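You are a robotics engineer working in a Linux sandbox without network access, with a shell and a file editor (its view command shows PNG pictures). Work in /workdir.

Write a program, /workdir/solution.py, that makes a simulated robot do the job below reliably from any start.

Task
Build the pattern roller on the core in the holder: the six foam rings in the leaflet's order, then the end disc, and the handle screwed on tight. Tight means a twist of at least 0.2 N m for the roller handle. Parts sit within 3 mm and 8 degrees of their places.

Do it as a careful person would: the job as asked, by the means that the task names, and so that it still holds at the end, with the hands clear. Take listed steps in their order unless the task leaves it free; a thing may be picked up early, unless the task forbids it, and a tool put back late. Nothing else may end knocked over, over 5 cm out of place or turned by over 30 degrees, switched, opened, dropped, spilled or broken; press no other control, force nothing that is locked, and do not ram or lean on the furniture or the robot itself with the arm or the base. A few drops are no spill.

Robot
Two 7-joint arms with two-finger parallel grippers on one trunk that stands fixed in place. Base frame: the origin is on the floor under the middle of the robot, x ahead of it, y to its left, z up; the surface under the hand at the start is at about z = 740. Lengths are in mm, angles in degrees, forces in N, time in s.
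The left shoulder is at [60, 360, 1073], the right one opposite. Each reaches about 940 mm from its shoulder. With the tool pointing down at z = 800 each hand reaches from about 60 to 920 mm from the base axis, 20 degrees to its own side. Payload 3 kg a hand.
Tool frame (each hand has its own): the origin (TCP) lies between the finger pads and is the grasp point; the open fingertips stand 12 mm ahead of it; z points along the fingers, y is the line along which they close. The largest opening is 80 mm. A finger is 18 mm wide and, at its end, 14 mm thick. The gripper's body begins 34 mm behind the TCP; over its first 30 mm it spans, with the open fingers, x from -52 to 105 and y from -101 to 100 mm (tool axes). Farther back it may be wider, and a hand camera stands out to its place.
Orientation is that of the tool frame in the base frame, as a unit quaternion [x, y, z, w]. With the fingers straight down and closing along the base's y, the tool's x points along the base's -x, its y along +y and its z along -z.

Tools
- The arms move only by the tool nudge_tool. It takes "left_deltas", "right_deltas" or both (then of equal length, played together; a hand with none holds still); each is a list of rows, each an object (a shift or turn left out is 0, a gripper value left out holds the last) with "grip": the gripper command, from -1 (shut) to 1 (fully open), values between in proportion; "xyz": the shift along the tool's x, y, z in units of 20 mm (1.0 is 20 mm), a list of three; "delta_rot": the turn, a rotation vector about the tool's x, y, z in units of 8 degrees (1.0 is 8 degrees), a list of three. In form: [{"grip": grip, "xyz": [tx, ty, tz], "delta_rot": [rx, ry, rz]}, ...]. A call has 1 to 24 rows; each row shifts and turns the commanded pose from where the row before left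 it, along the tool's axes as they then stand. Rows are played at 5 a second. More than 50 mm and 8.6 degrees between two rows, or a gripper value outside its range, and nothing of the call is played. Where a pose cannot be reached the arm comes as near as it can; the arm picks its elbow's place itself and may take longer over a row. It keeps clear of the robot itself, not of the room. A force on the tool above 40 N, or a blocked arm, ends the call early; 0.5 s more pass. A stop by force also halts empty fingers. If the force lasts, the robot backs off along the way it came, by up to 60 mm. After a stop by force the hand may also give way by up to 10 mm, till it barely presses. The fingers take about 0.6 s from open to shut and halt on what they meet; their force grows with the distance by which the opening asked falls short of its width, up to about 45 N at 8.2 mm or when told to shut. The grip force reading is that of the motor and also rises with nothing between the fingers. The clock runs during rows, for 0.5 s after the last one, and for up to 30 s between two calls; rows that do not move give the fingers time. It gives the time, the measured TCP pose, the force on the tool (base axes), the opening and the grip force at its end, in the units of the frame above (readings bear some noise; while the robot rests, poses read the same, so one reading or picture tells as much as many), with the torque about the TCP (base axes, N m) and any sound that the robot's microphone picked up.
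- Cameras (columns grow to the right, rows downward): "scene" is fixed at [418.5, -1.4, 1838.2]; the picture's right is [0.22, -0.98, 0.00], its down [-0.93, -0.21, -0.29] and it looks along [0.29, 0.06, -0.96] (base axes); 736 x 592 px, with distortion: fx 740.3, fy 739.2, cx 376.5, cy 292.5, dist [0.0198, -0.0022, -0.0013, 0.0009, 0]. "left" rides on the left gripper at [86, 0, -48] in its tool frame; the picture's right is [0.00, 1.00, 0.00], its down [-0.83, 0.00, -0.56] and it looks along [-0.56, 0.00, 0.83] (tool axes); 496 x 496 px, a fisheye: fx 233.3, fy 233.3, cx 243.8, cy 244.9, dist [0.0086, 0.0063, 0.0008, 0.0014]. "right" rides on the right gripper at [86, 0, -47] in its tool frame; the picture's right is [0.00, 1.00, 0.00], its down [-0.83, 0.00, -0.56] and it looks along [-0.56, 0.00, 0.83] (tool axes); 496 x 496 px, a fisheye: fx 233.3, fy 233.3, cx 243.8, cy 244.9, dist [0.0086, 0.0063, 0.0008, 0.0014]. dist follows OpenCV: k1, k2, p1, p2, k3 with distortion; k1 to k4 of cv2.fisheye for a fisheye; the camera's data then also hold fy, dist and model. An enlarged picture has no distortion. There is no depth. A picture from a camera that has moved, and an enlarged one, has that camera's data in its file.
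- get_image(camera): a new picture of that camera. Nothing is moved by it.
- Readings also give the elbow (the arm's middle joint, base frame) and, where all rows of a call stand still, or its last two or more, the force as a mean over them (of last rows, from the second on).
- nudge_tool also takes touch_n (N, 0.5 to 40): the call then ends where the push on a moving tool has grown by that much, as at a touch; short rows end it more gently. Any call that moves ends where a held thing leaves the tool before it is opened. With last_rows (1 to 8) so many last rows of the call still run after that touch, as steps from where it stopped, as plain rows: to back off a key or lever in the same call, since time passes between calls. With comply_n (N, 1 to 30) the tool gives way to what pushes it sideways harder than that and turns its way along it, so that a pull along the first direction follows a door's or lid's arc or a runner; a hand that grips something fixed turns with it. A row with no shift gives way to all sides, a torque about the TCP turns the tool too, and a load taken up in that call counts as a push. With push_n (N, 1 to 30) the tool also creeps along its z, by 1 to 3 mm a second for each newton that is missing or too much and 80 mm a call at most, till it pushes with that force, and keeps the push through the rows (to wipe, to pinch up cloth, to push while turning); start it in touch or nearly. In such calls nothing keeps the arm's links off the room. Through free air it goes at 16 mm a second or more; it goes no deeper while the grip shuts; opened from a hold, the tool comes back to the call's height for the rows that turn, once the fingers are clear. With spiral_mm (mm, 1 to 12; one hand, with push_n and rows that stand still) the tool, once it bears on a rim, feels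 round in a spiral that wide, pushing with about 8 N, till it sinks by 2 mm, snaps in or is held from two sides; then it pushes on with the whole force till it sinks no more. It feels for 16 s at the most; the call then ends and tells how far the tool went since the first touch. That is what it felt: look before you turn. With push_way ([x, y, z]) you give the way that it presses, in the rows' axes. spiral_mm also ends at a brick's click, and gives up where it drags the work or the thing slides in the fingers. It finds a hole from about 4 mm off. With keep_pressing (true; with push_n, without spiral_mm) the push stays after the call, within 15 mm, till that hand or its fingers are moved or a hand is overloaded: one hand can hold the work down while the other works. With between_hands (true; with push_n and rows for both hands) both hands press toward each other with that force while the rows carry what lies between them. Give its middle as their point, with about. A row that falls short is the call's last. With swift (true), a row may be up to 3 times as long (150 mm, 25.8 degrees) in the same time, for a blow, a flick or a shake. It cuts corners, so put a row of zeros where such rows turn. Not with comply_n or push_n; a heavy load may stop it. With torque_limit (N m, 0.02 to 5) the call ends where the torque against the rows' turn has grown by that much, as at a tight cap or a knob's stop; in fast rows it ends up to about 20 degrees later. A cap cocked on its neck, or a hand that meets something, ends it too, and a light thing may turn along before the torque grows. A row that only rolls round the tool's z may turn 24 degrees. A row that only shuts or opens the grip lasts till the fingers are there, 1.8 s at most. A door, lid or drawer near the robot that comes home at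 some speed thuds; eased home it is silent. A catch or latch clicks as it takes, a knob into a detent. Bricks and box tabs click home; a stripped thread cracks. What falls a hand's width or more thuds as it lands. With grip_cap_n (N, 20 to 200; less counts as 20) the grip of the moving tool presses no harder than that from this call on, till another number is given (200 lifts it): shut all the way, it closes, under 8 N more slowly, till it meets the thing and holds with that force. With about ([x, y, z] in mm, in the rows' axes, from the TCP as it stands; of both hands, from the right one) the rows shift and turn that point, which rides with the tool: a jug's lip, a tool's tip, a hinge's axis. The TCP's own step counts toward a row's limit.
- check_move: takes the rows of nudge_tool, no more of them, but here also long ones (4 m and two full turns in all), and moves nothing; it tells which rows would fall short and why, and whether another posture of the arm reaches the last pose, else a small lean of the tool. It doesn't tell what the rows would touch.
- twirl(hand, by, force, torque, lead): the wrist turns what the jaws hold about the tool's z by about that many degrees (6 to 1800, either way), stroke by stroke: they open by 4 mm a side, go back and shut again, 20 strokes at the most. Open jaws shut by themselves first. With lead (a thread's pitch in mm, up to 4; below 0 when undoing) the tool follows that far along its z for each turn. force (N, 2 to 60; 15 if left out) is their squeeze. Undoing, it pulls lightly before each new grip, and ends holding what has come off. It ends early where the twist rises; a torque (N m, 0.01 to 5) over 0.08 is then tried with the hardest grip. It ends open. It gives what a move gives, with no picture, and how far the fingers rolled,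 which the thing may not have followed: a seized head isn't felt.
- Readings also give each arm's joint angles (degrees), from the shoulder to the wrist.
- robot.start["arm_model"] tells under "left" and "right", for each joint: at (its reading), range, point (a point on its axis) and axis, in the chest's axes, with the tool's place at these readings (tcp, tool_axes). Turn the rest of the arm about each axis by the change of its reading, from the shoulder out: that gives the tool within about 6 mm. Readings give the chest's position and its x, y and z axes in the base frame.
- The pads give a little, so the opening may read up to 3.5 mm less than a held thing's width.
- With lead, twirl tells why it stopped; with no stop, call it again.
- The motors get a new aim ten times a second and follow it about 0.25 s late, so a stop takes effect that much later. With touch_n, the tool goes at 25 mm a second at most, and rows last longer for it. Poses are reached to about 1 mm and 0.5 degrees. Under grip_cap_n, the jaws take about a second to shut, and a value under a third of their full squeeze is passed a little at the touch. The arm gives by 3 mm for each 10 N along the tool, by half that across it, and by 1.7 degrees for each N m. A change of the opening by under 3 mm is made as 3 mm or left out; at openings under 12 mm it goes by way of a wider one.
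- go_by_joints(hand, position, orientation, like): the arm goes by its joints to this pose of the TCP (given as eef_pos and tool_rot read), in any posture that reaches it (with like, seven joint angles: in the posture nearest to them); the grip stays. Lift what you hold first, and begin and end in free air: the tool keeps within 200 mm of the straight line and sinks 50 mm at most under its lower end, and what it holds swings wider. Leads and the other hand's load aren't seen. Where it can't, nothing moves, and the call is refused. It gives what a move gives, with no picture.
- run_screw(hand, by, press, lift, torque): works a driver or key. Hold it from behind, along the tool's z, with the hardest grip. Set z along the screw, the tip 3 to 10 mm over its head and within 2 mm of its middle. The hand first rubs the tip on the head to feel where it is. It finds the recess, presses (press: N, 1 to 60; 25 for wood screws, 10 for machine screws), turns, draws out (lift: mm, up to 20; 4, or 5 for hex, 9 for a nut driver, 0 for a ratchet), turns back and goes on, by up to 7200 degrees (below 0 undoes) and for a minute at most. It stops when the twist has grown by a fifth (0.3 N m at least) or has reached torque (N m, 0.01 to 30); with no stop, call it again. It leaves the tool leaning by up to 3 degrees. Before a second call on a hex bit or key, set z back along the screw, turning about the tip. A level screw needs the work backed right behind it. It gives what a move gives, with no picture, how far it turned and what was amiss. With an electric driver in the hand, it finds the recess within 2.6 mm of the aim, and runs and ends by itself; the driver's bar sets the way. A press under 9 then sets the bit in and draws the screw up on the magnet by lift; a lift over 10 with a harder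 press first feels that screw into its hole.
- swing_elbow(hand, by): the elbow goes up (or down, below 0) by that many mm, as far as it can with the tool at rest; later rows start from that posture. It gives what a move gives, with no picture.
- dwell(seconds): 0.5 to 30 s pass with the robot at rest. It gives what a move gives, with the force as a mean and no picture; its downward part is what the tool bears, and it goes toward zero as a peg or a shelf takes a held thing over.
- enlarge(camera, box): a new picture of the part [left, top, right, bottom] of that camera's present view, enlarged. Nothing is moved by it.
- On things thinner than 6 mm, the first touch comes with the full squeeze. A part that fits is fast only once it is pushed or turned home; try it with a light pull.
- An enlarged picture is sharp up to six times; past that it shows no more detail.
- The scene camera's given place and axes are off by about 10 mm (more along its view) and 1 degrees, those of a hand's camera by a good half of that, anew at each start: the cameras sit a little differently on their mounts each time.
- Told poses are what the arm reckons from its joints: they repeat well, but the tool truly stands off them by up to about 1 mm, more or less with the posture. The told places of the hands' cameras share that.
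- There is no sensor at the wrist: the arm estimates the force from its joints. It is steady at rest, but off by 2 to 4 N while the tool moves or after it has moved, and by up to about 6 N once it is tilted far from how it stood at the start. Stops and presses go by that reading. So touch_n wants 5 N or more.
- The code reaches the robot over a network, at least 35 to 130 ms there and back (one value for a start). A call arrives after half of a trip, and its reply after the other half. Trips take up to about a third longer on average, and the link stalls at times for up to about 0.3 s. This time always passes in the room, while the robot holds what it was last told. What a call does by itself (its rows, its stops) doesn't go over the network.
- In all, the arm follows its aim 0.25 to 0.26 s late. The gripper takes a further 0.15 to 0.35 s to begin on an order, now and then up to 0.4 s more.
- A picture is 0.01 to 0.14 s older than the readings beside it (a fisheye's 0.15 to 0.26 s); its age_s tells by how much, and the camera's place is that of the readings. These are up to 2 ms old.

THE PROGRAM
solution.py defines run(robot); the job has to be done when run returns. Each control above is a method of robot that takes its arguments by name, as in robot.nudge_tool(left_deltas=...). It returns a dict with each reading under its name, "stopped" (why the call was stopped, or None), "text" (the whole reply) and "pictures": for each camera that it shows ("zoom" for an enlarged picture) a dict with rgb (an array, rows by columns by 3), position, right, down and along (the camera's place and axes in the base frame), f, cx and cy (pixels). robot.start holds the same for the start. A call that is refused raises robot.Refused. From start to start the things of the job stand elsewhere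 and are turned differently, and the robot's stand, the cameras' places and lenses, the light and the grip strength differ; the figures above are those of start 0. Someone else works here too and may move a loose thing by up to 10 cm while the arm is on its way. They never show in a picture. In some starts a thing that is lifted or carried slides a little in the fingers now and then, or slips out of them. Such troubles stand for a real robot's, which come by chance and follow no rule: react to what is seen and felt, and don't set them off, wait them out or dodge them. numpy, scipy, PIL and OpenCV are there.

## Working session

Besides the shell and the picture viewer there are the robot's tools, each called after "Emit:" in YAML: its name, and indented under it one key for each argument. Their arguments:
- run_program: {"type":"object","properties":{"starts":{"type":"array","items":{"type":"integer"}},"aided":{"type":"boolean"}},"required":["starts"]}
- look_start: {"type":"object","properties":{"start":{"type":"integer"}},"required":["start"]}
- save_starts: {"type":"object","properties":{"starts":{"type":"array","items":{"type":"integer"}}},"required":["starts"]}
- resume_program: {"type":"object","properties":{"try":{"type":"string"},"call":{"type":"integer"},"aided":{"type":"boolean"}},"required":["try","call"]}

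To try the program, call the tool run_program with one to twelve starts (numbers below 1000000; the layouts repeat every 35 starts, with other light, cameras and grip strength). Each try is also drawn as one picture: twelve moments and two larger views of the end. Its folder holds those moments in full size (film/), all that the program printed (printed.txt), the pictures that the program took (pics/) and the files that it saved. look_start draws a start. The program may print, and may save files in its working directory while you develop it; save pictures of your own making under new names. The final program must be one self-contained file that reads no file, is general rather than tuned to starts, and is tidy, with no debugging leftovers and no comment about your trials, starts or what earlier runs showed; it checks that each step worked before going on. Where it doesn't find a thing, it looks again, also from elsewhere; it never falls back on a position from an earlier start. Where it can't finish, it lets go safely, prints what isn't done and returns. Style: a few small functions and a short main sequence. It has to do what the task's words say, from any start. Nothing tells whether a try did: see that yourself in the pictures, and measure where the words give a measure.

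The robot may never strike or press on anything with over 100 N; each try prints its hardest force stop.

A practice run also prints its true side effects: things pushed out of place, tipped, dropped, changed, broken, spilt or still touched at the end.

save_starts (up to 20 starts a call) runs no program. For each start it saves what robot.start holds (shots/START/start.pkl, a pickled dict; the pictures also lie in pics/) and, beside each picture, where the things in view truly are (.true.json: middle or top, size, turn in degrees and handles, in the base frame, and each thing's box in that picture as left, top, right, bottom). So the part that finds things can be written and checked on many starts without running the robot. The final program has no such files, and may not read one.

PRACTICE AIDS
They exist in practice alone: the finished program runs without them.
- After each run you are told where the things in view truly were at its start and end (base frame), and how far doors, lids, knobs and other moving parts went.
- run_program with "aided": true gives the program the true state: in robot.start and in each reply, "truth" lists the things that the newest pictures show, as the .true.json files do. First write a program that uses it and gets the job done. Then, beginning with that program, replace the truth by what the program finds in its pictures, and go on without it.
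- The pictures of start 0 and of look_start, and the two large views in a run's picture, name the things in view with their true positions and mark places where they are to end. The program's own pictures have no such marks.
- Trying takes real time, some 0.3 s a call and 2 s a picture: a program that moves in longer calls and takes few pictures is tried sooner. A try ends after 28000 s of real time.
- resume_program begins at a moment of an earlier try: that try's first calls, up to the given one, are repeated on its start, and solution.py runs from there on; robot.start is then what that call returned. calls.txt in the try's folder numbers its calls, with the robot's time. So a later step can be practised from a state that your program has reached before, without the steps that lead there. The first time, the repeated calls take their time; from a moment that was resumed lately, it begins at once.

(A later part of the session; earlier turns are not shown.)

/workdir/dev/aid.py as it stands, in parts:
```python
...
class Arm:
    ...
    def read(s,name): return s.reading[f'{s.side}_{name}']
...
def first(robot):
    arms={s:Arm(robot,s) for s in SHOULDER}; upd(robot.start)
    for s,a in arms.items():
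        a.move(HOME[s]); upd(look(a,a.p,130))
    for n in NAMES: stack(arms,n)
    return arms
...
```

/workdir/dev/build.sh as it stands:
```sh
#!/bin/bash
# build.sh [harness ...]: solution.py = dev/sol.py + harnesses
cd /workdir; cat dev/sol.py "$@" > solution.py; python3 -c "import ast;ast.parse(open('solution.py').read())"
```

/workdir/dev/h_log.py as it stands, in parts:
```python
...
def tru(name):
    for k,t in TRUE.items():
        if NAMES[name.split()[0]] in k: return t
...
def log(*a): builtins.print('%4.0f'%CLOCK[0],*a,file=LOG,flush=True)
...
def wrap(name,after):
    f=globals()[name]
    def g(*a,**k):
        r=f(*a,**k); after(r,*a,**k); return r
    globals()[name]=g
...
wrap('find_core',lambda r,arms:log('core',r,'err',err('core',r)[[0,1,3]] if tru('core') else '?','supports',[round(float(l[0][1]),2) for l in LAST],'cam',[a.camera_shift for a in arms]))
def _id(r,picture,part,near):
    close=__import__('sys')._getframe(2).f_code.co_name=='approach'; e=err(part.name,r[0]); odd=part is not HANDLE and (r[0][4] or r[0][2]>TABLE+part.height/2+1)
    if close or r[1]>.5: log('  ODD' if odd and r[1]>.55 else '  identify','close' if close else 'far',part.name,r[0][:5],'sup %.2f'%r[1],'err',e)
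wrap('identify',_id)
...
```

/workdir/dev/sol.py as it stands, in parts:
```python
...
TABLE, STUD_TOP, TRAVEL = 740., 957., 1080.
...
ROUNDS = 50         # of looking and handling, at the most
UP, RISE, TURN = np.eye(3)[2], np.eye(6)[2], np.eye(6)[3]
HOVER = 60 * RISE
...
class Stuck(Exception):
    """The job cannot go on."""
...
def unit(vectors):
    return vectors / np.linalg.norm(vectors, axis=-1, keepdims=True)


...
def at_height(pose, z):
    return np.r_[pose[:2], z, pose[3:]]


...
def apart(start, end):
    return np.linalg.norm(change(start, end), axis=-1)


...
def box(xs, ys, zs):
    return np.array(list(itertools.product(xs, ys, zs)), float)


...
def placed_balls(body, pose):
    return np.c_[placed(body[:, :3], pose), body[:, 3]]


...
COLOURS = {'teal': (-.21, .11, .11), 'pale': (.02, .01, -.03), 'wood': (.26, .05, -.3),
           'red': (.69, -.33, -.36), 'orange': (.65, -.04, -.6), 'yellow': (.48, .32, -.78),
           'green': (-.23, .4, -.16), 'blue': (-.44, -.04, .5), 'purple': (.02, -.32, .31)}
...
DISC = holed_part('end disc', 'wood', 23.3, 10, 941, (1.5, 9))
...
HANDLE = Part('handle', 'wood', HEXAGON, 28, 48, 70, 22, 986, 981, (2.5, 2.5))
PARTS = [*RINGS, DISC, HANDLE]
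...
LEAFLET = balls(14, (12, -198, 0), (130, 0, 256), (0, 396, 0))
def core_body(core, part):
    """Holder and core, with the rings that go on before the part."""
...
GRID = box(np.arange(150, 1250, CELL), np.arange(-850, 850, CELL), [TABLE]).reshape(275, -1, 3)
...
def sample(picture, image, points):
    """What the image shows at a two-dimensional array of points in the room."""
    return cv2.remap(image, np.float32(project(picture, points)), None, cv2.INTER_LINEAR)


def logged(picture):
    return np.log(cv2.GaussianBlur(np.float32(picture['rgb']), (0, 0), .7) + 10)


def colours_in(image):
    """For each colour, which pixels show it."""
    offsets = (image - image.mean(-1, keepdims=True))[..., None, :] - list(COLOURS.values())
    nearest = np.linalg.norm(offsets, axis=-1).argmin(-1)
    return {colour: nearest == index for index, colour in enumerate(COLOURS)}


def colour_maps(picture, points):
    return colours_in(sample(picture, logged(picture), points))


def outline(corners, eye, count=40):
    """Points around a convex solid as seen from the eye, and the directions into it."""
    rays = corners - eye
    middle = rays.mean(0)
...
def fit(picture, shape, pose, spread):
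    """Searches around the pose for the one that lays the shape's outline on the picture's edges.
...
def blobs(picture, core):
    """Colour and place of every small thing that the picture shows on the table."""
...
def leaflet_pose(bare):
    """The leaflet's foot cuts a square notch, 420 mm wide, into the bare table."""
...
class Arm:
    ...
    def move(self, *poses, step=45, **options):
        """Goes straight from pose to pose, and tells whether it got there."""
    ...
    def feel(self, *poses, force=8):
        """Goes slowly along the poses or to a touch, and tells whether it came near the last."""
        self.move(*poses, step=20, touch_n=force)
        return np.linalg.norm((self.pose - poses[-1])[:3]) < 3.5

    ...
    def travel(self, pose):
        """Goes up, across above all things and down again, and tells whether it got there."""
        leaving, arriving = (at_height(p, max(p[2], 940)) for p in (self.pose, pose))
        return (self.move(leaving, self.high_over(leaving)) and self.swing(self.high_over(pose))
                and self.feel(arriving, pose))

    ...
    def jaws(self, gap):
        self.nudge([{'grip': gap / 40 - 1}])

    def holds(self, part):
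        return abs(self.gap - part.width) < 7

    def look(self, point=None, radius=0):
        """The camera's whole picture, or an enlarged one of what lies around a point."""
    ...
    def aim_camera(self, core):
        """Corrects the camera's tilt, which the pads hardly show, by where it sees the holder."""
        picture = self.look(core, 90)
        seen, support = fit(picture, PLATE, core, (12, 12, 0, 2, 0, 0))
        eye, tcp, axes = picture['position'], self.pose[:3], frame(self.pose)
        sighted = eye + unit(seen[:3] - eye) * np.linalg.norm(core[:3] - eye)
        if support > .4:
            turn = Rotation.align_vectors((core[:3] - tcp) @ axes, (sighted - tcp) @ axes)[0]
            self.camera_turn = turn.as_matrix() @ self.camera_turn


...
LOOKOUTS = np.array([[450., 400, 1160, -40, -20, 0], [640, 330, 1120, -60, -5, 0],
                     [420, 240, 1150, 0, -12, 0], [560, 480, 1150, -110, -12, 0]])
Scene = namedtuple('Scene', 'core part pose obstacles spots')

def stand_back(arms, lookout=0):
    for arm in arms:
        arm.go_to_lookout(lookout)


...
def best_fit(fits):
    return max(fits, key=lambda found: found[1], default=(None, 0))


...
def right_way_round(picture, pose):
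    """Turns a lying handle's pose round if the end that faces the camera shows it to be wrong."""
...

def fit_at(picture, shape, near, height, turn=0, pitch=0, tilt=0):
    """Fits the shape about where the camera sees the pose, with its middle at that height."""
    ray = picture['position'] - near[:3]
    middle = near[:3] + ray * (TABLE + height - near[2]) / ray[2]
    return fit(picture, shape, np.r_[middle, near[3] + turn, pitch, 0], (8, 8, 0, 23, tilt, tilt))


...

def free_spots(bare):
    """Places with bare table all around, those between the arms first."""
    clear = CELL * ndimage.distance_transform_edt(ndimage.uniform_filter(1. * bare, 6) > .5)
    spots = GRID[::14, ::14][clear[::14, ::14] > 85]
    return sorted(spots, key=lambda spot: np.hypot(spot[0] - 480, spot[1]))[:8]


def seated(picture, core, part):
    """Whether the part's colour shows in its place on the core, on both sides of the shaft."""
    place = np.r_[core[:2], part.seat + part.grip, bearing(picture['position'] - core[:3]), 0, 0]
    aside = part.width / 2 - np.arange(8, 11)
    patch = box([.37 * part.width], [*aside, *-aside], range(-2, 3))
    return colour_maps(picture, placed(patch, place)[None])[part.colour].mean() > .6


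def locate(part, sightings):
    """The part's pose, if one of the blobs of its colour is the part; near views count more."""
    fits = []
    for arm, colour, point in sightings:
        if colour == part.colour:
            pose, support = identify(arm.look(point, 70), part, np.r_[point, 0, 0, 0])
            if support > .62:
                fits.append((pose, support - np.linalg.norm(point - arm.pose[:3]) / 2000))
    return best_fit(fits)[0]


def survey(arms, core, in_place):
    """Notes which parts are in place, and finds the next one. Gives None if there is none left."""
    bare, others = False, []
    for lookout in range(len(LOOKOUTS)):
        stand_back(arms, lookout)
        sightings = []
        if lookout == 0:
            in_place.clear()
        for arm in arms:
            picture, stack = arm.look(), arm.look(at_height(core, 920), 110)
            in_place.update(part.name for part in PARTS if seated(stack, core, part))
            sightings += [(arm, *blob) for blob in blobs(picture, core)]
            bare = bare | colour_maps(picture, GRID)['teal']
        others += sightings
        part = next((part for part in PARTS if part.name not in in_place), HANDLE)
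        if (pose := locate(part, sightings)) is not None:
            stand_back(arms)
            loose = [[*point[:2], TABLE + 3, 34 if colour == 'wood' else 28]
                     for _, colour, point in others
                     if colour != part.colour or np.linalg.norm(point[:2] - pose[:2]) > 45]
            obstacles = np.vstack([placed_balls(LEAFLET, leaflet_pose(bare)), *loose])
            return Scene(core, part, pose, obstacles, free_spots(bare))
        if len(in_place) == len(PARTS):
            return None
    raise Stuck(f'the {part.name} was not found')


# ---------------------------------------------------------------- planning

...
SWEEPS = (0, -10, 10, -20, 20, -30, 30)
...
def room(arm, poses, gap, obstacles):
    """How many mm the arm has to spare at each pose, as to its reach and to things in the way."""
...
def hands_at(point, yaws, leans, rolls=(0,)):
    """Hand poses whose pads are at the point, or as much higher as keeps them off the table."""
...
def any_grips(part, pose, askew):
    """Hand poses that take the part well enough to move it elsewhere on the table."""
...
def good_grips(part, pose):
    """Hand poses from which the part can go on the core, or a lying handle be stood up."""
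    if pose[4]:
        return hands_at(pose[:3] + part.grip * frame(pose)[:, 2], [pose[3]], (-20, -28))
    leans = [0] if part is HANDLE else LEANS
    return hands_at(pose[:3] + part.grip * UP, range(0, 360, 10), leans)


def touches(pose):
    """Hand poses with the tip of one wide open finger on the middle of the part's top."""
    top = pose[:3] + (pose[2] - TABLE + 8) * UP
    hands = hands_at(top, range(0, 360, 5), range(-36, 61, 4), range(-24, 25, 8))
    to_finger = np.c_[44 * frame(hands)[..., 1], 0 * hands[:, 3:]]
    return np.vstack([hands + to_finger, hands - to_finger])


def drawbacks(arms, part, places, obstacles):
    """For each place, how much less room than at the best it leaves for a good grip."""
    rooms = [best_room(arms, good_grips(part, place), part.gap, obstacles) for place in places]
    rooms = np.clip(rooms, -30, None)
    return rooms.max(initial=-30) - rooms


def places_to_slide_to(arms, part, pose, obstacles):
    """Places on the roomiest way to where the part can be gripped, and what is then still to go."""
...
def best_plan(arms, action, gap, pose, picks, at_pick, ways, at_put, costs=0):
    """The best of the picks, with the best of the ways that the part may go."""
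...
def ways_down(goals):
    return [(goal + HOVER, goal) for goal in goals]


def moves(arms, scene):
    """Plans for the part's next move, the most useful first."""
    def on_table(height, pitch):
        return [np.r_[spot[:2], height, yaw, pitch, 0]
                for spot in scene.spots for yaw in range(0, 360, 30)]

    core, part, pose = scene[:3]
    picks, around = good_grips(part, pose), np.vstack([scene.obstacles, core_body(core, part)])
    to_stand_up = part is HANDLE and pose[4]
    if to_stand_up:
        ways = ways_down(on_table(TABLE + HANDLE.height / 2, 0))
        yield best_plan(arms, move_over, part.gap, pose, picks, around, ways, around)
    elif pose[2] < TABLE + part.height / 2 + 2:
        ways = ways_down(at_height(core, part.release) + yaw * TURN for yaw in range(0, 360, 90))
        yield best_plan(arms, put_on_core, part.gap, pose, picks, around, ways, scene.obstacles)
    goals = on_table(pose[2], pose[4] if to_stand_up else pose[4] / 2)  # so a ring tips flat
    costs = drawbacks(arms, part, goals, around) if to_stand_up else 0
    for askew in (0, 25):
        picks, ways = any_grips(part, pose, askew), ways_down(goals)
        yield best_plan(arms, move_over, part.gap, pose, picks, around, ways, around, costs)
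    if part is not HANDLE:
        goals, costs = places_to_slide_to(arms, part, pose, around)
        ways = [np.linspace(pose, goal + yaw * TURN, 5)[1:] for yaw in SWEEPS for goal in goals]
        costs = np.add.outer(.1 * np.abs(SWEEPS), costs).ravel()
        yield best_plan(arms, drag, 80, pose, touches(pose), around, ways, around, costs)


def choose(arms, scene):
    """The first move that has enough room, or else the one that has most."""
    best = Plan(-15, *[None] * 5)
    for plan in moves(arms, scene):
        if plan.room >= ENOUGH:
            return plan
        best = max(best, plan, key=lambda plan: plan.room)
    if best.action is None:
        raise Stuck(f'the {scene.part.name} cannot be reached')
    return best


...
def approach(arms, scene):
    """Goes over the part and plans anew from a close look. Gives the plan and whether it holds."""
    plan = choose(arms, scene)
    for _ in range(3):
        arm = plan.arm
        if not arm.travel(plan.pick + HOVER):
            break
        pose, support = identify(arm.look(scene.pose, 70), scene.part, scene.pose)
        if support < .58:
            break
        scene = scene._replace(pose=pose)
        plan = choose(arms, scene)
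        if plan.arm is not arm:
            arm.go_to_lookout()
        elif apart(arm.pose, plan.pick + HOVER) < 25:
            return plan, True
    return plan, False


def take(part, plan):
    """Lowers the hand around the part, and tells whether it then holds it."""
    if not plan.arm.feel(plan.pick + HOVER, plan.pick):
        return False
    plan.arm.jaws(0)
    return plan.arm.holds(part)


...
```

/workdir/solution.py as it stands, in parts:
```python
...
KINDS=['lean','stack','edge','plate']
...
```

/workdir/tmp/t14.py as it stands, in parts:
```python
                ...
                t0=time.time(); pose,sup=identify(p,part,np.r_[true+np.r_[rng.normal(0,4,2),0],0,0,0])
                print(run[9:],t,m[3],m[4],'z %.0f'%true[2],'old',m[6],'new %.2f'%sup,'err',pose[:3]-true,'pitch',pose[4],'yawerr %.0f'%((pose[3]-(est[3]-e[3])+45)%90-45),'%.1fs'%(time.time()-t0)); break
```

```bash
cd /workdir; python3 - <<'E'
s=open('dev/sol.py').read()
a=s.index("def fit_at("); b=s.index("def free_spots")
s=s[:a]+'''def sighted(picture, point, height):
    """Where the camera's line of sight to the point is that high over the table."""
    ray = picture['position'] - point[:3]
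    return point[:3] + ray * (TABLE + height - point[2]) / ray[2]


def fallen(picture, part, near):
    """The middle of a ring or disc that stands on edge, or lies on or against something."""
    points = sighted(picture, near, part.height / 2 + 17) + box(*[range(-50, 51, 2)] * 2, [0])
    own = points[colour_maps(picture, points[None])[part.colour][0]]
    return (np.r_[own.mean(0), 0, 0, 0], FAIR) if 150 < len(own) < 1200 else (None, 0)


def identify(picture, part, near):
    """The pose of the part that fits best to what shows near the given pose, and how well."""
    def attempt(height, turn, pitch):
        start = np.r_[sighted(picture, near, height), near[3] + turn, pitch, 0]
        return fit(picture, part.shape, start, (8, 8, 0, 23, 0, 0))

    upright = attempt(part.height / 2, 0, 0)
    if upright[1] > GOOD:
        return upright
    if part is HANDLE:
        pose, support = best_fit(attempt(13, turn, -90) for turn in (0, -60, 60))
        return best_fit([upright, (right_way_round(picture, pose), support)])
    if part is DISC and identify(picture, HANDLE, near)[1] > FAIR:
        return None, 0
    return fallen(picture, part, near)


'''+s[b:]
s=s.replace('''def colours_in(image):
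    """For each colour, which pixels show it."""
    offsets = (image - image.mean(-1, keepdims=True))[..., None, :] - list(COLOURS.values())
    nearest = np.linalg.norm(offsets, axis=-1).argmin(-1)
    return {colour: nearest == index for index, colour in enumerate(COLOURS)}


def colour_maps(picture, points):
    return colours_in(sample(picture, logged(picture), points))
''','''def colour_maps(picture, points):
    """For each colour, which of the points show it."""
    seen = sample(picture, logged(picture), points)
    offsets = (seen - seen.mean(-1, keepdims=True))[..., None, :] - list(COLOURS.values())
    nearest = np.linalg.norm(offsets, axis=-1).argmin(-1)
    return {colour: nearest == index for index, colour in enumerate(COLOURS)}
''')
s=s.replace("Scene = namedtuple(","GOOD, FAIR = .7, .6     # shares of an outline that a picture bears out\nScene = namedtuple(")
s=s.replace("sighted = eye + unit(seen[:3] - eye)","shown = eye + unit(seen[:3] - eye)").replace("(sighted - tcp) @ axes","(shown - tcp) @ axes")
open('dev/sol.py','w').write(s)
E
sed -i "s/print(run\[9:\],t/pose is None and print('NONE',run,t,m[3]); pose is None or print(run[9:],t/" tmp/t14.py; python3 tmp/t14.py | awk '{$1=$1};1' | sed 's/pitch.*//; s/ ring//' | paste - - ; cat runs/03[3-9]*/log.txt runs/040*/log.txt | grep "identify" | head -3;  cat runs/040*/log.txt | grep "identify far" | grep -o "[a-z]* \[.*sup [0-9.]*" | awk '{k=$1; s=$NF; b=int(s*20)/20; h[k" "b]++} END{for(x in h) print x,h[x]}' | sort | awk '{printf "%s:%s=%s  ",$1,$2,$3}'
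```

```text
306 306	2 218 far orange z 767 old 0.80 new 0.60 err [-2. 5. -1.] 
2 218 far orange z 767 old 0.72 new 0.60 err [-2. 5. -1.] 	2 235 close orange z 767 old 0.68 new 0.60 err [ 0. 0. -1.] 
2 286 close orange z 767 old 0.72 new 0.60 err [-0. -1. -1.] 	2 303 close orange z 767 old 0.66 new 0.60 err [-3. 2. -1.] 
2 355 close orange z 767 old 0.72 new 0.60 err [ 5. 3. -1.] 	2 768 close orange z 766 old 0.68 new 0.60 err [1. 5. 0.] 
2 791 close orange z 766 old 0.76 new 0.60 err [-10. -0. 0.] 	2 842 close orange z 766 old 0.68 new 0.60 err [0. 1. 0.] 
2 858 close orange z 766 old 0.72 new 0.60 err [0. 2. 0.] 	144 144
3 104 far red z 767 old 0.57 new 0.60 err [-13. 4. -1.] 	3 158 close red z 767 old 0.72 new 0.60 err [-0. -8. -1.] 
3 172 close red z 767 old 0.72 new 0.60 err [ 6. -9. -1.] 	3 325 close orange z 760 old 0.76 new 0.74 err [ 7. 1. -11.] 
3 348 close orange z 760 old 0.64 new 0.60 err [2. 3. 6.] 	3 569 close green z 767 old 0.64 new 0.60 err [ 9. -1. -1.] 
3 620 close green z 767 old 0.66 new 0.60 err [ 3. 5. -1.] 	3 635 close green z 767 old 0.62 new 0.60 err [-0. 6. -1.] 
3 669 far green z 766 old 0.66 new 0.60 err [ 6. -9. 0.] 	3 669 far green z 766 old 0.70 new 0.60 err [ 6. -9. 0.] 
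3 685 close green z 766 old 0.68 new 0.60 err [ 8. -14. 0.] 	3 701 close green z 766 old 0.68 new 0.60 err [12. -1. 0.] 
3 717 close green z 766 old 0.66 new 0.60 err [ 9. -17. 0.] 	3 740 close green z 766 old 0.66 new 0.60 err [11. -1. 0.] 
3 1037 close green z 767 old 0.72 new 0.60 err [10. -2. -1.] 	198 198
7 220 close orange z 767 old 0.60 new 0.60 err [-6. 2. -1.] 	7 240 close orange z 767 old 0.68 new 0.60 err [-2. 2. -1.] 
7 267 close orange z 767 old 0.72 new 0.60 err [ 3. -7. -1.] 	7 306 close orange z 767 old 0.62 new 0.60 err [-3. 7. -1.] 
7 993 close orange z 762 old 0.81 new 0.80 err [ 6. -4. -13.] 	7 1020 close orange z 762 old 0.68 new 0.60 err [-2. -2. 4.] 
7 1042 close orange z 762 old 0.78 new 0.60 err [-2. -3. 4.] 	7 1583 far purple z 759 old 0.91 new 0.94 err [ 10. -14. -10.] 
7 1583 far purple z 759 old 0.91 new 0.93 err [ 10. -14. -10.] 	7 1600 close purple z 759 old 0.72 new 0.60 err [-2. 0. 7.] 
259 259	10 233 close orange z 753 old 0.75 new 0.83 err [ 4. -9. -4.] 
10 253 far orange z 753 old 0.80 new 0.81 err [ 1. -12. -4.] 	10 279 close orange z 753 old 0.76 new 0.60 err [ 1. -3. 13.] 
10 325 close orange z 753 old 0.83 new 0.88 err [ 6. 1. -4.] 	10 370 close orange z 753 old 0.78 new 0.86 err [-1. -5. -4.] 
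10 895 close yellow z 767 old 0.76 new 0.60 err [ 7. 6. -1.] 	10 942 close yellow z 767 old 0.72 new 0.60 err [ 7. 0. -1.] 
10 957 close yellow z 767 old 0.70 new 0.60 err [13. -3. -1.] 	10 979 close yellow z 767 old 0.72 new 0.60 err [10. 1. -1.] 
10 1087 far yellow z 766 old 0.72 new 0.60 err [ -3. -11. 0.] 	10 1087 far yellow z 766 old 0.70 new 0.60 err [ -3. -12. 0.] 
10 1105 close yellow z 766 old 0.76 new 0.60 err [ 5. 12. 0.] 	10 1140 close yellow z 766 old 0.76 new 0.60 err [-2. -4. 0.] 
10 1176 close yellow z 766 old 0.76 new 0.60 err [-2. -5. 0.] 	10 1196 close yellow z 766 old 0.74 new 0.60 err [-4. 2. 0.] 
10 1420 close green z 767 old 0.60 new 0.60 err [ 8. -4. -1.] 	10 1451 far green z 767 old 0.84 new 0.95 err [ 23. 53. -18.] 
10 1468 close green z 767 old 0.66 new 0.60 err [14. -4. -1.] 	10 1484 close green z 767 old 0.80 new 0.60 err [ 6. -3. -1.] 
10 1656 close blue z 767 old 0.68 new 0.60 err [ 7. -1. -1.] 	10 1708 close blue z 767 old 0.60 new 0.60 err [ 13. -12. -1.] 
10 1731 close blue z 767 old 0.62 new 0.60 err [10. -8. -1.] 	10 1754 close blue z 767 old 0.60 new 0.60 err [ 15. -12. -1.] 
  53   identify red ring l [ 734.5 -201.1   44.1    0. ] sup 0.94 err [ 0.5  0.9  0.  -1.9]
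  53   identify red ring r [ 732.3 -202.5  -44.4    0. ] sup 0.92 err [-1.7 -0.5  0.  -0.4]
  76   identify red ring l [ 774.3 -161.4   39.5    0. ] sup 0.94 err [ 1.3  0.6  0.  -0.5]
disc:0.5=2  disc:0.9=1  disc:0.95=2  disc:1=6  handle:0.75=2  handle:0.95=1  handle:1=13  ring:0.8=1  ring:0.85=7  ring:0.9=41  ring:0.95=8  
```

```bash
cd /workdir; python3 - <<'E'
s=open('dev/sol.py').read()
a=s.index("def sighted("); b=s.index("def free_spots")
s=s[:a]+'''def sighted(picture, point, height):
    """Where the camera's line of sight to the point is that high over the table."""
    ray = picture['position'] - point[:3]
    return point[:3] + ray * (TABLE + height - point[2]) / ray[2]


def identify(picture, part, near):
    """The pose of the part that fits best to what shows near the given pose, and how well.

    A ring or disc that does not lie flat has fallen on its edge or on something. It is given
    as raised, and never as a good fit.
    """
    def attempt(shape, height, turn=0, pitch=0, spread=(8, 8, 0, 23, 0, 0)):
        start = np.r_[sighted(picture, near, height), near[3] + turn, pitch, 0]
        return fit(picture, shape, start, spread)

    upright = attempt(part.shape, part.height / 2)
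    if upright[1] > GOOD:
        return upright
    if part is HANDLE:
        pose, support = best_fit(attempt(part.shape, 13, turn, -90) for turn in (0, -60, 60))
        return best_fit([upright, (right_way_round(picture, pose), support)])
    if part is DISC and identify(picture, HANDLE, near)[1] > GOOD:
        return None, 0
    pose, support = attempt(part.shape[:1], part.height / 2 + 9, spread=(8, 8, 5, 0, 12, 12))
    return np.r_[sighted(picture, pose, part.height / 2 + 17), 0, 0, 0], min(support, GOOD - .05)


'''+s[b:]
a=s.index("def locate("); b=s.index("# ---------------------------------------------------------------- planning")
s=s[:a]+'''def locate(part, sightings):
    """The best fit of the part to one of the blobs of its colour; near views count more."""
    fits = [(*identify(arm.look(point, 70), part, np.r_[point, 0, 0, 0]),
             np.linalg.norm(point - arm.pose[:3]) / 2500)
            for arm, colour, point in sightings if colour == part.colour]
    return max(fits, key=lambda found: found[1] - found[2], default=(None, 0))[:2]


def survey(arms, core, in_place):
    """Notes which parts are in place, and finds the next one. Gives None if there is none left."""
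    bare, others, fits = False, [], []
    for lookout in range(len(LOOKOUTS)):
        stand_back(arms, lookout)
        sightings = []
        if lookout == 0:
            in_place.clear()
        for arm in arms:
            picture, stack = arm.look(), arm.look(at_height(core, 920), 110)
            in_place.update(part.name for part in PARTS if seated(stack, core, part))
            sightings += [(arm, *blob) for blob in blobs(picture, core)]
            bare = bare | colour_maps(picture, GRID)['teal']
        others += sightings
        part = next((part for part in PARTS if part.name not in in_place), HANDLE)
        fits.append((*locate(part, sightings), part))
        pose, support, _ = best_fit(found for found in fits if found[2] is part)
        if support > GOOD or len(in_place) == len(PARTS):
            break
    if support < FAIR:
        if len(in_place) == len(PARTS):
            return None
        raise Stuck(f'the {part.name} was not found')
    stand_back(arms)
    loose = [[*point[:2], TABLE + 3, 34 if colour == 'wood' else 28] for _, colour, point in others
             if colour != part.colour or np.linalg.norm(point[:2] - pose[:2]) > 45]
    obstacles = np.vstack([placed_balls(LEAFLET, leaflet_pose(bare)), *loose])
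    return Scene(core, part, pose, obstacles, free_spots(bare))


'''+s[b:]
s=s.replace('''        pose, support = identify(arm.look(scene.pose, 70), scene.part, scene.pose)
        if support < .58:
            break
''','''        pose, support = identify(arm.look(scene.pose, 70), scene.part, scene.pose)
        if support < FAIR:
            pose, support = locate(scene.part, [(arm, *b) for b in blobs(arm.look(), scene.core)])
        if support < FAIR:
            break
''')
a=s.index("def moves(arms, scene):"); b=s.index("def choose(")
s=s[:a]+'''def moves(arms, scene):
    """Plans for the part's next move, the most useful first."""
    def on_table(height, *tilt):
        return [np.r_[spot[:2], height, yaw, tilt]
                for spot in scene.spots for yaw in range(0, 360, 30)]

    core, part, pose = scene[:3]
    picks, around = good_grips(part, pose), np.vstack([scene.obstacles, core_body(core, part)])
    goals, costs = on_table(pose[2], *pose[4:]), 0
    if pose[4]:
        ways = ways_down(on_table(TABLE + HANDLE.height / 2, 0, 0))
        yield best_plan(arms, move_over, part.gap, pose, picks, around, ways, around)
        costs = drawbacks(arms, part, goals, around)
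    elif pose[2] > TABLE + part.height / 2 + 2:
        goals = on_table(pose[2] + 10, 25, 25)      # let go so tilted, it tips over flat
    else:
        ways = ways_down(at_height(core, part.release) + yaw * TURN for yaw in range(0, 360, 90))
        yield best_plan(arms, put_on_core, part.gap, pose, picks, around, ways, scene.obstacles)
    for askew in (0, 25):
        picks, ways = any_grips(part, pose, askew), ways_down(goals)
        yield best_plan(arms, move_over, part.gap, pose, picks, around, ways, around, costs)
    if part is not HANDLE:
        goals, costs = places_to_slide_to(arms, part, pose, around)
        ways = [np.linspace(pose, goal + yaw * TURN, 5)[1:] for yaw in SWEEPS for goal in goals]
        costs = np.add.outer(.1 * np.abs(SWEEPS), costs).ravel()
        yield best_plan(arms, drag, 80, pose, touches(pose), around, ways, around, costs)


'''+s[b:]
s=s.replace("return abs(self.gap - part.width) < 7","return min(abs(self.gap - part.width), abs(self.gap - part.height)) < 7")
open('dev/sol.py','w').write(s)
E
python3 tmp/t14.py | awk '{$1=$1};1' | sed 's/pitch.*//; s/ ring//; s/old [0-9.]* new//' | paste - - - 
```

```text
306 306	2 218 far orange z 767  0.65 err [-2. 6. -1.] 	2 218 far orange z 767  0.65 err [-2. 6. -1.] 
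2 235 close orange z 767  0.65 err [ 1. 0. -1.] 	2 286 close orange z 767  0.65 err [-2. -4. -1.] 	2 303 close orange z 767  0.65 err [-2. 2. -1.] 
2 355 close orange z 767  0.65 err [ 4. 4. -1.] 	2 768 close orange z 766  0.65 err [1. 1. 0.] 	2 791 close orange z 766  0.65 err [-1. -0. 0.] 
2 842 close orange z 766  0.65 err [-2. 3. 0.] 	2 858 close orange z 766  0.65 err [1. 2. 0.] 	144 144
3 104 far red z 767  0.57 err [-13. -3. -1.] 	3 158 close red z 767  0.65 err [-1. -8. -1.] 	3 172 close red z 767  0.65 err [ 4. -8. -1.] 
3 325 close orange z 760  0.73 err [ 7. 1. -11.] 	3 348 close orange z 760  0.65 err [-2. 3. 6.] 	3 569 close green z 767  0.65 err [ 9. -1. -1.] 
3 620 close green z 767  0.65 err [ 1. 6. -1.] 	3 635 close green z 767  0.65 err [-0. 6. -1.] 	3 669 far green z 766  0.65 err [ 5. -8. 0.] 
3 669 far green z 766  0.65 err [ 5. -8. 0.] 	3 685 close green z 766  0.65 err [ 5. -11. 0.] 	3 701 close green z 766  0.65 err [ 7. -4. 0.] 
3 717 close green z 766  0.65 err [ 5. -12. 0.] 	3 740 close green z 766  0.65 err [ 8. -3. 0.] 	3 1037 close green z 767  0.65 err [ 8. -0. -1.] 
198 198	7 220 close orange z 767  0.65 err [-4. -3. -1.] 	7 240 close orange z 767  0.65 err [ 0. -0. -1.] 
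7 267 close orange z 767  0.65 err [ 2. -5. -1.] 	7 306 close orange z 767  0.65 err [-3. -2. -1.] 	7 993 close orange z 762  0.79 err [ 6. -4. -13.] 
7 1020 close orange z 762  0.65 err [ 1. -3. 4.] 	7 1042 close orange z 762  0.65 err [ 1. -3. 4.] 	7 1583 far purple z 759  0.93 err [ 11. -14. -10.] 
7 1583 far purple z 759  0.93 err [ 10. -14. -10.] 	7 1600 close purple z 759  0.65 err [-5. -1. 7.] 	259 259
10 233 close orange z 753  0.80 err [ 4. -9. -4.] 	10 253 far orange z 753  0.81 err [ 1. -12. -4.] 	10 279 close orange z 753  0.65 err [ 1. -3. 13.] 
10 325 close orange z 753  0.88 err [ 6. 1. -4.] 	10 370 close orange z 753  0.86 err [-1. -5. -4.] 	10 895 close yellow z 767  0.65 err [11. 15. -1.] 
10 942 close yellow z 767  0.65 err [ 6. -4. -1.] 	10 957 close yellow z 767  0.65 err [ 8. -4. -1.] 	10 979 close yellow z 767  0.53 err [ 7. 3. -1.] 
10 1087 far yellow z 766  0.65 err [ -3. -10. 0.] 	10 1087 far yellow z 766  0.65 err [ -3. -10. 0.] 	10 1105 close yellow z 766  0.65 err [6. 4. 0.] 
10 1140 close yellow z 766  0.65 err [-2. -2. 0.] 	10 1176 close yellow z 766  0.65 err [-3. -1. 0.] 	10 1196 close yellow z 766  0.65 err [-5. 1. 0.] 
10 1420 close green z 767  0.65 err [ 3. -4. -1.] 	10 1451 far green z 767  0.95 err [ 23. 54. -18.] 	10 1468 close green z 767  0.65 err [ 8. -4. -1.] 
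10 1484 close green z 767  0.65 err [ 3. -4. -1.] 	10 1656 close blue z 767  0.65 err [ 7. -2. -1.] 	10 1708 close blue z 767  0.65 err [ 5. -6. -1.] 
10 1731 close blue z 767  0.65 err [ 8. -9. -1.] 	10 1754 close blue z 767  0.65 err [ 7. -7. -1.] 	
```

```bash
cd /workdir; python3 - <<'E'
s=open('dev/sol.py').read()
s=s.replace('''        if support > GOOD or len(in_place) == len(PARTS):
            break
    if support < FAIR:
        if len(in_place) == len(PARTS):
            return None
        raise Stuck''','''        if support > GOOD:
            break
        if len(in_place) == len(PARTS):
            return None
    if support < FAIR:
        raise Stuck''')
open('dev/sol.py','w').write(s)
s=open('dev/h_log.py').read()
s=s.replace("def _id(r,picture,part,near):\n","def _id(r,picture,part,near):\n    if r[0] is None or __import__('sys')._getframe(2).f_code.co_name=='identify': return\n")
open('dev/h_log.py','w').write(s)
E
cat > dev/h_odd.py <<'E'

# ---- leave some parts once in an odd pose
_put=put_on_core; ODDED=set(); KINDS=['edge','stack','lean']; ROUNDS=22
def put_on_core(part,plan):
    if part.name in ODDED or part is HANDLE: return _put(part,plan)
    ODDED.add(part.name); arm=plan.arm; k=PARTS.index(part); kind=KINDS[(k+int(tru('core')['centre'][1]//50))%len(KINDS)]
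    pose=np.r_[tru(part.name)['centre'],0,0,0]; nxt=np.array(tru(PARTS[k+1].name)['centre']); top=2*nxt[2]-TABLE
    core=np.r_[tru('core')['centre'][:2],TABLE,0,0,0]; obs=np.vstack([core_body(core,HANDLE),SCENE[-1].obstacles[SCENE[-1].obstacles[:,3]==14]])
    picks=hands_at(pose[:3],range(0,360,20),[-28] if kind=='edge' else [0]); pick=picks[(room(arm,picks,70,obs)-.02*apart(picks,arm.pose)).argmax()]
    goal={'stack':[*nxt[:2]+[4,3],top+part.height/2+1],'lean':[*nxt[:2]+[-31,0],top+part.height/2+1],'edge':[*SCENE[-1].spots[0][:2],TABLE+28]}[kind]
    puts=np.array([np.r_[goal,yaw,pick[4]+84*(kind=='edge'),0] for yaw in (range(0,360,20) if kind!='lean' else (0,180))])+3*RISE
    rooms=room(arm,puts,70,obs); put=puts[rooms.argmax()]
    if rooms.max()<8 or room(arm,pick[None],70,obs)<8: log('ODDED skipped',kind); return _put(part,plan)
    if not (arm.travel(pick+HOVER) and take(part,plan._replace(pick=pick))): return
    ok=arm.travel(put+HOVER) and arm.feel(put); arm.jaws(plan.gap); arm.move(put+HOVER); arm.look()
    log('ODDED',part.name,kind,ok,tru(part.name)['centre'],'tilt',tru(part.name)['tilt'])
SCENE=[]
wrap('survey',lambda r,*a:SCENE.append(r))
def screw_tight(arms,core): pass
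E
dev/build.sh dev/h_log.py dev/h_odd.py
```

```text
(no output)
```

Emit:
run_program:
  starts: [2,3,7,10]
  aided: true

```text
start 2: the program ran to its end; ended at 886 s after 530 calls; force stops 0; side effects: none; picture: runs/042_start2/film.png
truly, at the start (base frame, mm): dotted foam ring middle [631.0, -75.0, 749.0], turned -167.0 degrees; barred foam ring middle [795.0, -4.0, 749.0], turned 28.0 degrees; starred foam ring middle [768.0, 172.0, 749.0], turned -76.0 degrees; chequered foam ring middle [562.0, 38.0, 749.0], turned -78.0 degrees; speckled foam ring middle [568.0, 333.0, 749.0], turned -87.0 degrees; diamond foam ring middle [756.0, -278.0, 749.0], turned -78.0 degrees; end disc middle [629.0, 193.0, 745.0], turned 1.0 degrees; roller handle middle [781.0, 261.0, 753.0], turned -149.0 degrees; roller core middle [660.0, 50.0, 852.0], turned -90.0 degrees
truly, at the end (base frame, mm): dotted foam ring middle [660.0, 50.0, 837.0], turned 180.0 degrees; barred foam ring middle [660.0, 50.0, 855.0], turned -90.0 degrees; starred foam ring middle [660.0, 50.0, 873.0], turned 180.0 degrees; chequered foam ring middle [660.0, 50.0, 891.0], turned -90.0 degrees; speckled foam ring middle [660.0, 50.0, 909.0], turned -90.0 degrees; diamond foam ring middle [660.0, 50.0, 927.0], turned 0.0 degrees; end disc middle [660.0, 50.0, 941.0], turned -1.0 degrees; roller handle middle [660.0, 50.0, 986.0], turned 10.0 degrees

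start 3: the program ran to its end; ended at 1576 s after 734 calls; force stops 0; side effects: none; picture: runs/042_start3/film.png
truly, at the start (base frame, mm): dotted foam ring middle [553.0, 168.0, 749.0], turned -175.0 degrees; barred foam ring middle [727.0, -22.0, 749.0], turned -150.0 degrees; starred foam ring middle [785.0, 67.0, 749.0], turned 27.0 degrees; chequered foam ring middle [745.0, 373.0, 749.0], turned 48.0 degrees; speckled foam ring middle [469.0, 140.0, 749.0], turned -35.0 degrees; diamond foam ring middle [632.0, -187.0, 749.0], turned 95.0 degrees; end disc middle [494.0, -115.0, 745.0], turned 100.0 degrees; roller handle middle [659.0, 259.0, 753.0], turned -98.0 degrees; roller core middle [660.0, 150.0, 852.0], turned -90.0 degrees
truly, at the end (base frame, mm): dotted foam ring middle [660.0, 150.0, 837.0], turned 180.0 degrees; barred foam ring middle [660.0, 150.0, 855.0], turned -180.0 degrees; starred foam ring middle [660.0, 150.0, 873.0], turned 0.0 degrees; chequered foam ring middle [660.0, 150.0, 891.0], turned 90.0 degrees; speckled foam ring middle [637.0, -183.0, 767.0], turned -36.0 degrees; diamond foam ring middle [632.0, -187.0, 749.0], turned 95.0 degrees; end disc middle [494.0, -115.0, 745.0], turned 100.0 degrees; roller handle middle [659.0, 259.0, 753.0], turned -98.0 degrees; roller core middle [660.0, 150.0, 852.0], turned -90.0 degrees
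Stopped because the blue ring would not go on. Not done: putting on the blue ring, putting on the purple ring, putting on the end disc, putting on the handle, tightening the handle.

start 7: the program ran to its end; ended at 1313 s after 819 calls; force stops 0; side effects: none; picture: runs/042_start7/film.png
truly, at the start (base frame, mm): dotted foam ring middle [518.0, 43.0, 749.0], turned 50.0 degrees; barred foam ring middle [799.0, 74.0, 749.0], turned -128.0 degrees; starred foam ring middle [764.0, -46.0, 749.0], turned 103.0 degrees; chequered foam ring middle [683.0, 355.0, 749.0], turned -137.0 degrees; speckled foam ring middle [564.0, -97.0, 749.0], turned -151.0 degrees; diamond foam ring middle [817.0, -138.0, 749.0], turned -8.0 degrees; end disc middle [708.0, -225.0, 745.0], turned 41.0 degrees; roller handle middle [578.0, 248.0, 753.0], turned 124.0 degrees; roller core middle [660.0, 0.0, 852.0], turned -90.0 degrees; pattern roller leaflet middle [962.0, 333.0, 873.0], turned -91.0 degrees
truly, at the end (base frame, mm): dotted foam ring middle [660.0, 0.0, 837.0], turned 92.0 degrees; barred foam ring middle [660.0, 0.0, 855.0], turned -178.0 degrees; starred foam ring middle [660.0, 0.0, 873.0], turned -88.0 degrees; chequered foam ring middle [660.0, 0.0, 891.0], turned -179.0 degrees; speckled foam ring middle [660.0, 0.0, 909.0], turned -179.0 degrees; diamond foam ring middle [660.0, 0.0, 927.0], turned 1.0 degrees; end disc middle [660.0, 0.0, 941.0], turned 89.0 degrees; roller handle middle [660.0, 0.0, 986.0], turned -91.0 degrees

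start 10: the program ran to its end; ended at 949 s after 612 calls; force stops 0; side effects: none; picture: runs/042_start10/film.png
truly, at the start (base frame, mm): dotted foam ring middle [575.0, 42.0, 749.0], turned -51.0 degrees; barred foam ring middle [715.0, 269.0, 749.0], turned 57.0 degrees; starred foam ring middle [768.0, 57.0, 749.0], turned -10.0 degrees; chequered foam ring middle [746.0, 175.0, 749.0], turned 63.0 degrees; speckled foam ring middle [782.0, 416.0, 749.0], turned -99.0 degrees; diamond foam ring middle [675.0, -147.0, 749.0], turned 154.0 degrees; end disc middle [670.0, -41.0, 745.0], turned -38.0 degrees; roller handle middle [591.0, 189.0, 753.0], turned 178.0 degrees; roller core middle [660.0, 100.0, 852.0], turned -90.0 degrees
truly, at the end (base frame, mm): dotted foam ring middle [660.0, 100.0, 837.0], turned -90.0 degrees; barred foam ring middle [661.0, 100.0, 855.0], turned 0.0 degrees; starred foam ring middle [661.0, 100.0, 873.0], turned 0.0 degrees; chequered foam ring middle [661.0, 100.0, 891.0], turned 90.0 degrees; speckled foam ring middle [661.0, 100.0, 909.0], turned 180.0 degrees; diamond foam ring middle [658.0, 101.0, 945.0], turned -178.0 degrees; end disc middle [671.0, -40.0, 745.0], turned -38.0 degrees; roller handle middle [591.0, 189.0, 753.0], turned 178.0 degrees
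Stopped because the purple ring was not found. Not done: putting on the purple ring, putting on the end disc, putting on the handle, tightening the handle.
```

```bash
cd /workdir; f() { grep "ODDED\|ODD close\|FAILED\|LEANT\|WRONG\|thread_on\|force\|set_down\|left the" runs/$1/log.txt | sed 's/  */ /g' | cut -c1-140; }; f 042_start2 | grep -v "thread_on True"; echo; f 042_start7| grep -v "thread_on True"; echo; f 042_start10 | tail -12; echo; sed -n '/ODDED blue/,$p' runs/042_start3/log.txt | sed 's/  */ /g' | cut -c1-140 | head -24
```

```text
 73 ODDED skipped stack
 124 ODDED skipped lean
 210 take FAILED [ 1.6 0.3 10.5 -0.4 0.9 0.7] gap 70.0
 291 ODDED skipped stack
 353 ODDED skipped lean
 449 ODDED purple ring edge True [504.0, -17.0, 767.0] tilt 90
 520 ODD close purple ring [508.8 -13.5 766. 0. 0. ] sup 0.65 err [ 4.8 3.5 -1. 10. ]
 544 set_down [-0.3 -0.3 -1.7 0.1 -0.1 0.1] gap 17.5
 666 ODDED end disc stack False [787.0, 263.0, 771.0] tilt 0
 692 ODD close end disc [794.7 264.1 762. 0. 0. ] sup 0.65 err [ 7.7 1.1 -9. -41. ]
 718 set_down [-0.5 0.4 -1.8 0.2 -0.2 -0.1] gap 45.9
 820 set_down [ 0.3 0.8 -0.2 -0.6 0. -0.3] gap 28.7

 121 ODDED red ring edge True [434.0, -72.0, 767.0] tilt 90
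 194 ODD close red ring [436.4 -69.9 766. 0. 0. ] sup 0.65 err [ 2.4 2.1 -1. 30. ]
 210 nudge_tool left {'touch_n': 8} -> the held thing left the tool [432.4 46.2 933.8] F [-1.4 0.9 1.9] 
 210 set_down [ 0.4 0.6 155.6 0.2 -0.1 0.4] gap 0.0
 293 ODDED skipped stack
 346 ODDED skipped lean
 352 nudge_tool right {} -> the held thing left the tool [765.4 -45.8 915.3] F [-0.8 1.3 0.9] 
 352 set_down [ -0.1 0.9 159.9 0. -0. -0.2] gap 0.0
 484 ODDED green ring edge True [488.0, -7.0, 767.0] tilt 90
 557 ODD close green ring [491.1 -3.1 766. 0. 0. ] sup 0.65 err [ 3.1 3.9 -1. 31. ]
 581 set_down [ 0.6 0.4 -2. -0.1 0.1 -0.1] gap 17.6
 662 ODDED skipped stack
 762 ODDED purple ring lean False [674.0, -224.0, 756.0] tilt 16
 886 ODDED end disc edge True [494.0, -20.0, 764.0] tilt 90
 907 seated WRONG purple ring False true z 927.0 from [ 592.8 403.9 1163. ]
 964 ODD close end disc [496.6 -17.5 762. 0. 0. ] sup 0.65 err [ 2.6 2.5 -2. 9. ]
 988 set_down [-0. 1.7 -1.1 0.2 -0.2 0.2] gap 9.9
1093 set_down [ 0.1 0.3 -0.3 -0. 0.1 -0.3] gap 29.1
1150 set_down [ 0.4 0.5 -0.5 0.1 0.2 0.4] gap 28.8
1183 nudge_tool right {} -> the held thing left the tool [375.2 103. 899.1] F [ 0.1 0.2 -0.2] 
1183 set_down [ 0.2 -0.3 99.1 0.2 -0.1 -0.4] gap 0.0
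1258 set_down [-2. 0.3 1.3 0.3 0.1 0.3] gap 29.1

 507 thread_on True green ring l lean -20 true off [-0.2 1.6 0.7 1.7 0. ] gauge 0.0 probes [-7.7] 1 gap 52.0
 577 ODDED blue ring edge True [486.0, -7.0, 767.0] tilt 90
 596 seated WRONG green ring False true z 891.0 from [ 592.7 -407.6 1161.1]
 673 set_down [ 0.2 1. -2.3 -0.2 0.1 -0.2] gap 17.6
 710 go_by_joints left {'position': [np.float64(661.2083075625138), np.float64(101.41579982600567), np.float64(1080.0)], 'orientation': [np.
 710 set_down [140.3 37.6 332.7 13.2 0.5 0.3] gap 2.0
 763 thread_on True blue ring l lean 10 true off [ -1. -0.3 -0. -1. 180. ] gauge 0.0 probes [-4.] 1 gap 52.0
 830 ODDED purple ring stack True [674.0, -39.0, 759.0] tilt 0
 901 thread_on True purple ring r lean 0 true off [-7.7 2.2 10.9 -0.4 0. ] gauge 0.0 probes [28.3 28.4 28.3 28.4 28.3 28.3 12.3] 7 gap 52.0
 920 seated WRONG green ring False true z 891.0 from [ 590.5 -407.9 1160.4]
 920 seated WRONG blue ring False true z 909.0 from [ 590.5 -407.9 1160.4]
 946 seated WRONG blue ring False true z 909.0 from [ 590.2 -571.5 1179.6]

 481 ODDED blue ring stack True [637.0, -183.0, 767.0] tilt 0
 490 identify far blue ring [ 641.2 -204.6 749. 44.8 0. ] sup 0.83 err [ 4.2 -21.6 -18. -9.2]
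 490 identify far blue ring [ 647.5 -170.3 749. 55.6 0. ] sup 0.75 err [ 10.5 12.7 -18. 1.6]
 490 DONE 4 blue ring
 490 plan l drag room 7 pick [604, -162, 763, -100, 20, 8] put [624, -142, 763, -100, 20, 8]
 516 ODD close blue ring [ 635.4 -184.2 766. 0. 0. ] sup 0.65 err [-1.6 -1.2 -1. 36. ]
 516 plan l drag room 22 pick [635, -140, 797, 0, 0, -8] put [635, -100, 797, 0, 0, -8]
 541 ODD close blue ring [ 637.9 -182.4 766. 0. 0. ] sup 0.65 err [ 0.9 0.6 -1. 36. ]
 541 plan l drag room 22 pick [638, -138, 797, 0, 0, -8] put [638, -98, 797, 0, 0, -8]
 554 dragged [ -0.6 -39.9 -10.4 -0.1 -0.2 0.1] wanted [ 0. 40.] moved [0. 0. 0.]
 562 identify far blue ring [ 641.6 -205.7 749. 40.5 0. ] sup 0.79 err [ 4.6 -22.7 -18. -13.5]
 562 identify far blue ring [ 647.4 -170.5 749. -35.1 0. ] sup 0.76 err [ 10.4 12.5 -18. 0.9]
 562 DONE 4 blue ring
 562 plan l drag room 6 pick [604, -166, 763, -95, 16, 8] put [624, -126, 763, -95, 16, 8]
 589 ODD close blue ring [ 635.8 -185.2 766. 0. 0. ] sup 0.65 err [-1.2 -2.2 -1. 36. ]
 589 plan r drag room 22 pick [636, -141, 797, 0, 0, -8] put [636, -101, 797, 0, 0, -8]
 618 ODD close blue ring [ 638.3 -184.1 766. 0. 0. ] sup 0.65 err [ 1.3 -1.1 -1. 36. ]
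 618 plan r drag room 22 pick [642, -140, 797, -5, 0, -8] put [642, -100, 797, -5, 0, -8]
 630 dragged [ -0.2 -39.9 -9.2 0.3 0.4 0.1] wanted [ 0. 40.] moved [0. 0. 0.]
 638 identify far blue ring [ 642.3 -205.2 749. 45.3 0. ] sup 0.84 err [ 5.3 -22.2 -18. -8.7]
 638 identify far blue ring [ 647.6 -170.7 749. -35.2 0. ] sup 0.76 err [ 10.6 12.3 -18. 0.8]
 638 DONE 4 blue ring
 638 plan r drag room 7 pick [604, -173, 763, -85, 24, 8] put [624, -193, 763, -85, 24, 8]
 664 ODD close blue ring [ 635.4 -183.8 766. 0. 0. ] sup 0.65 err [-1.6 -0.8 -1. 36. ]
```

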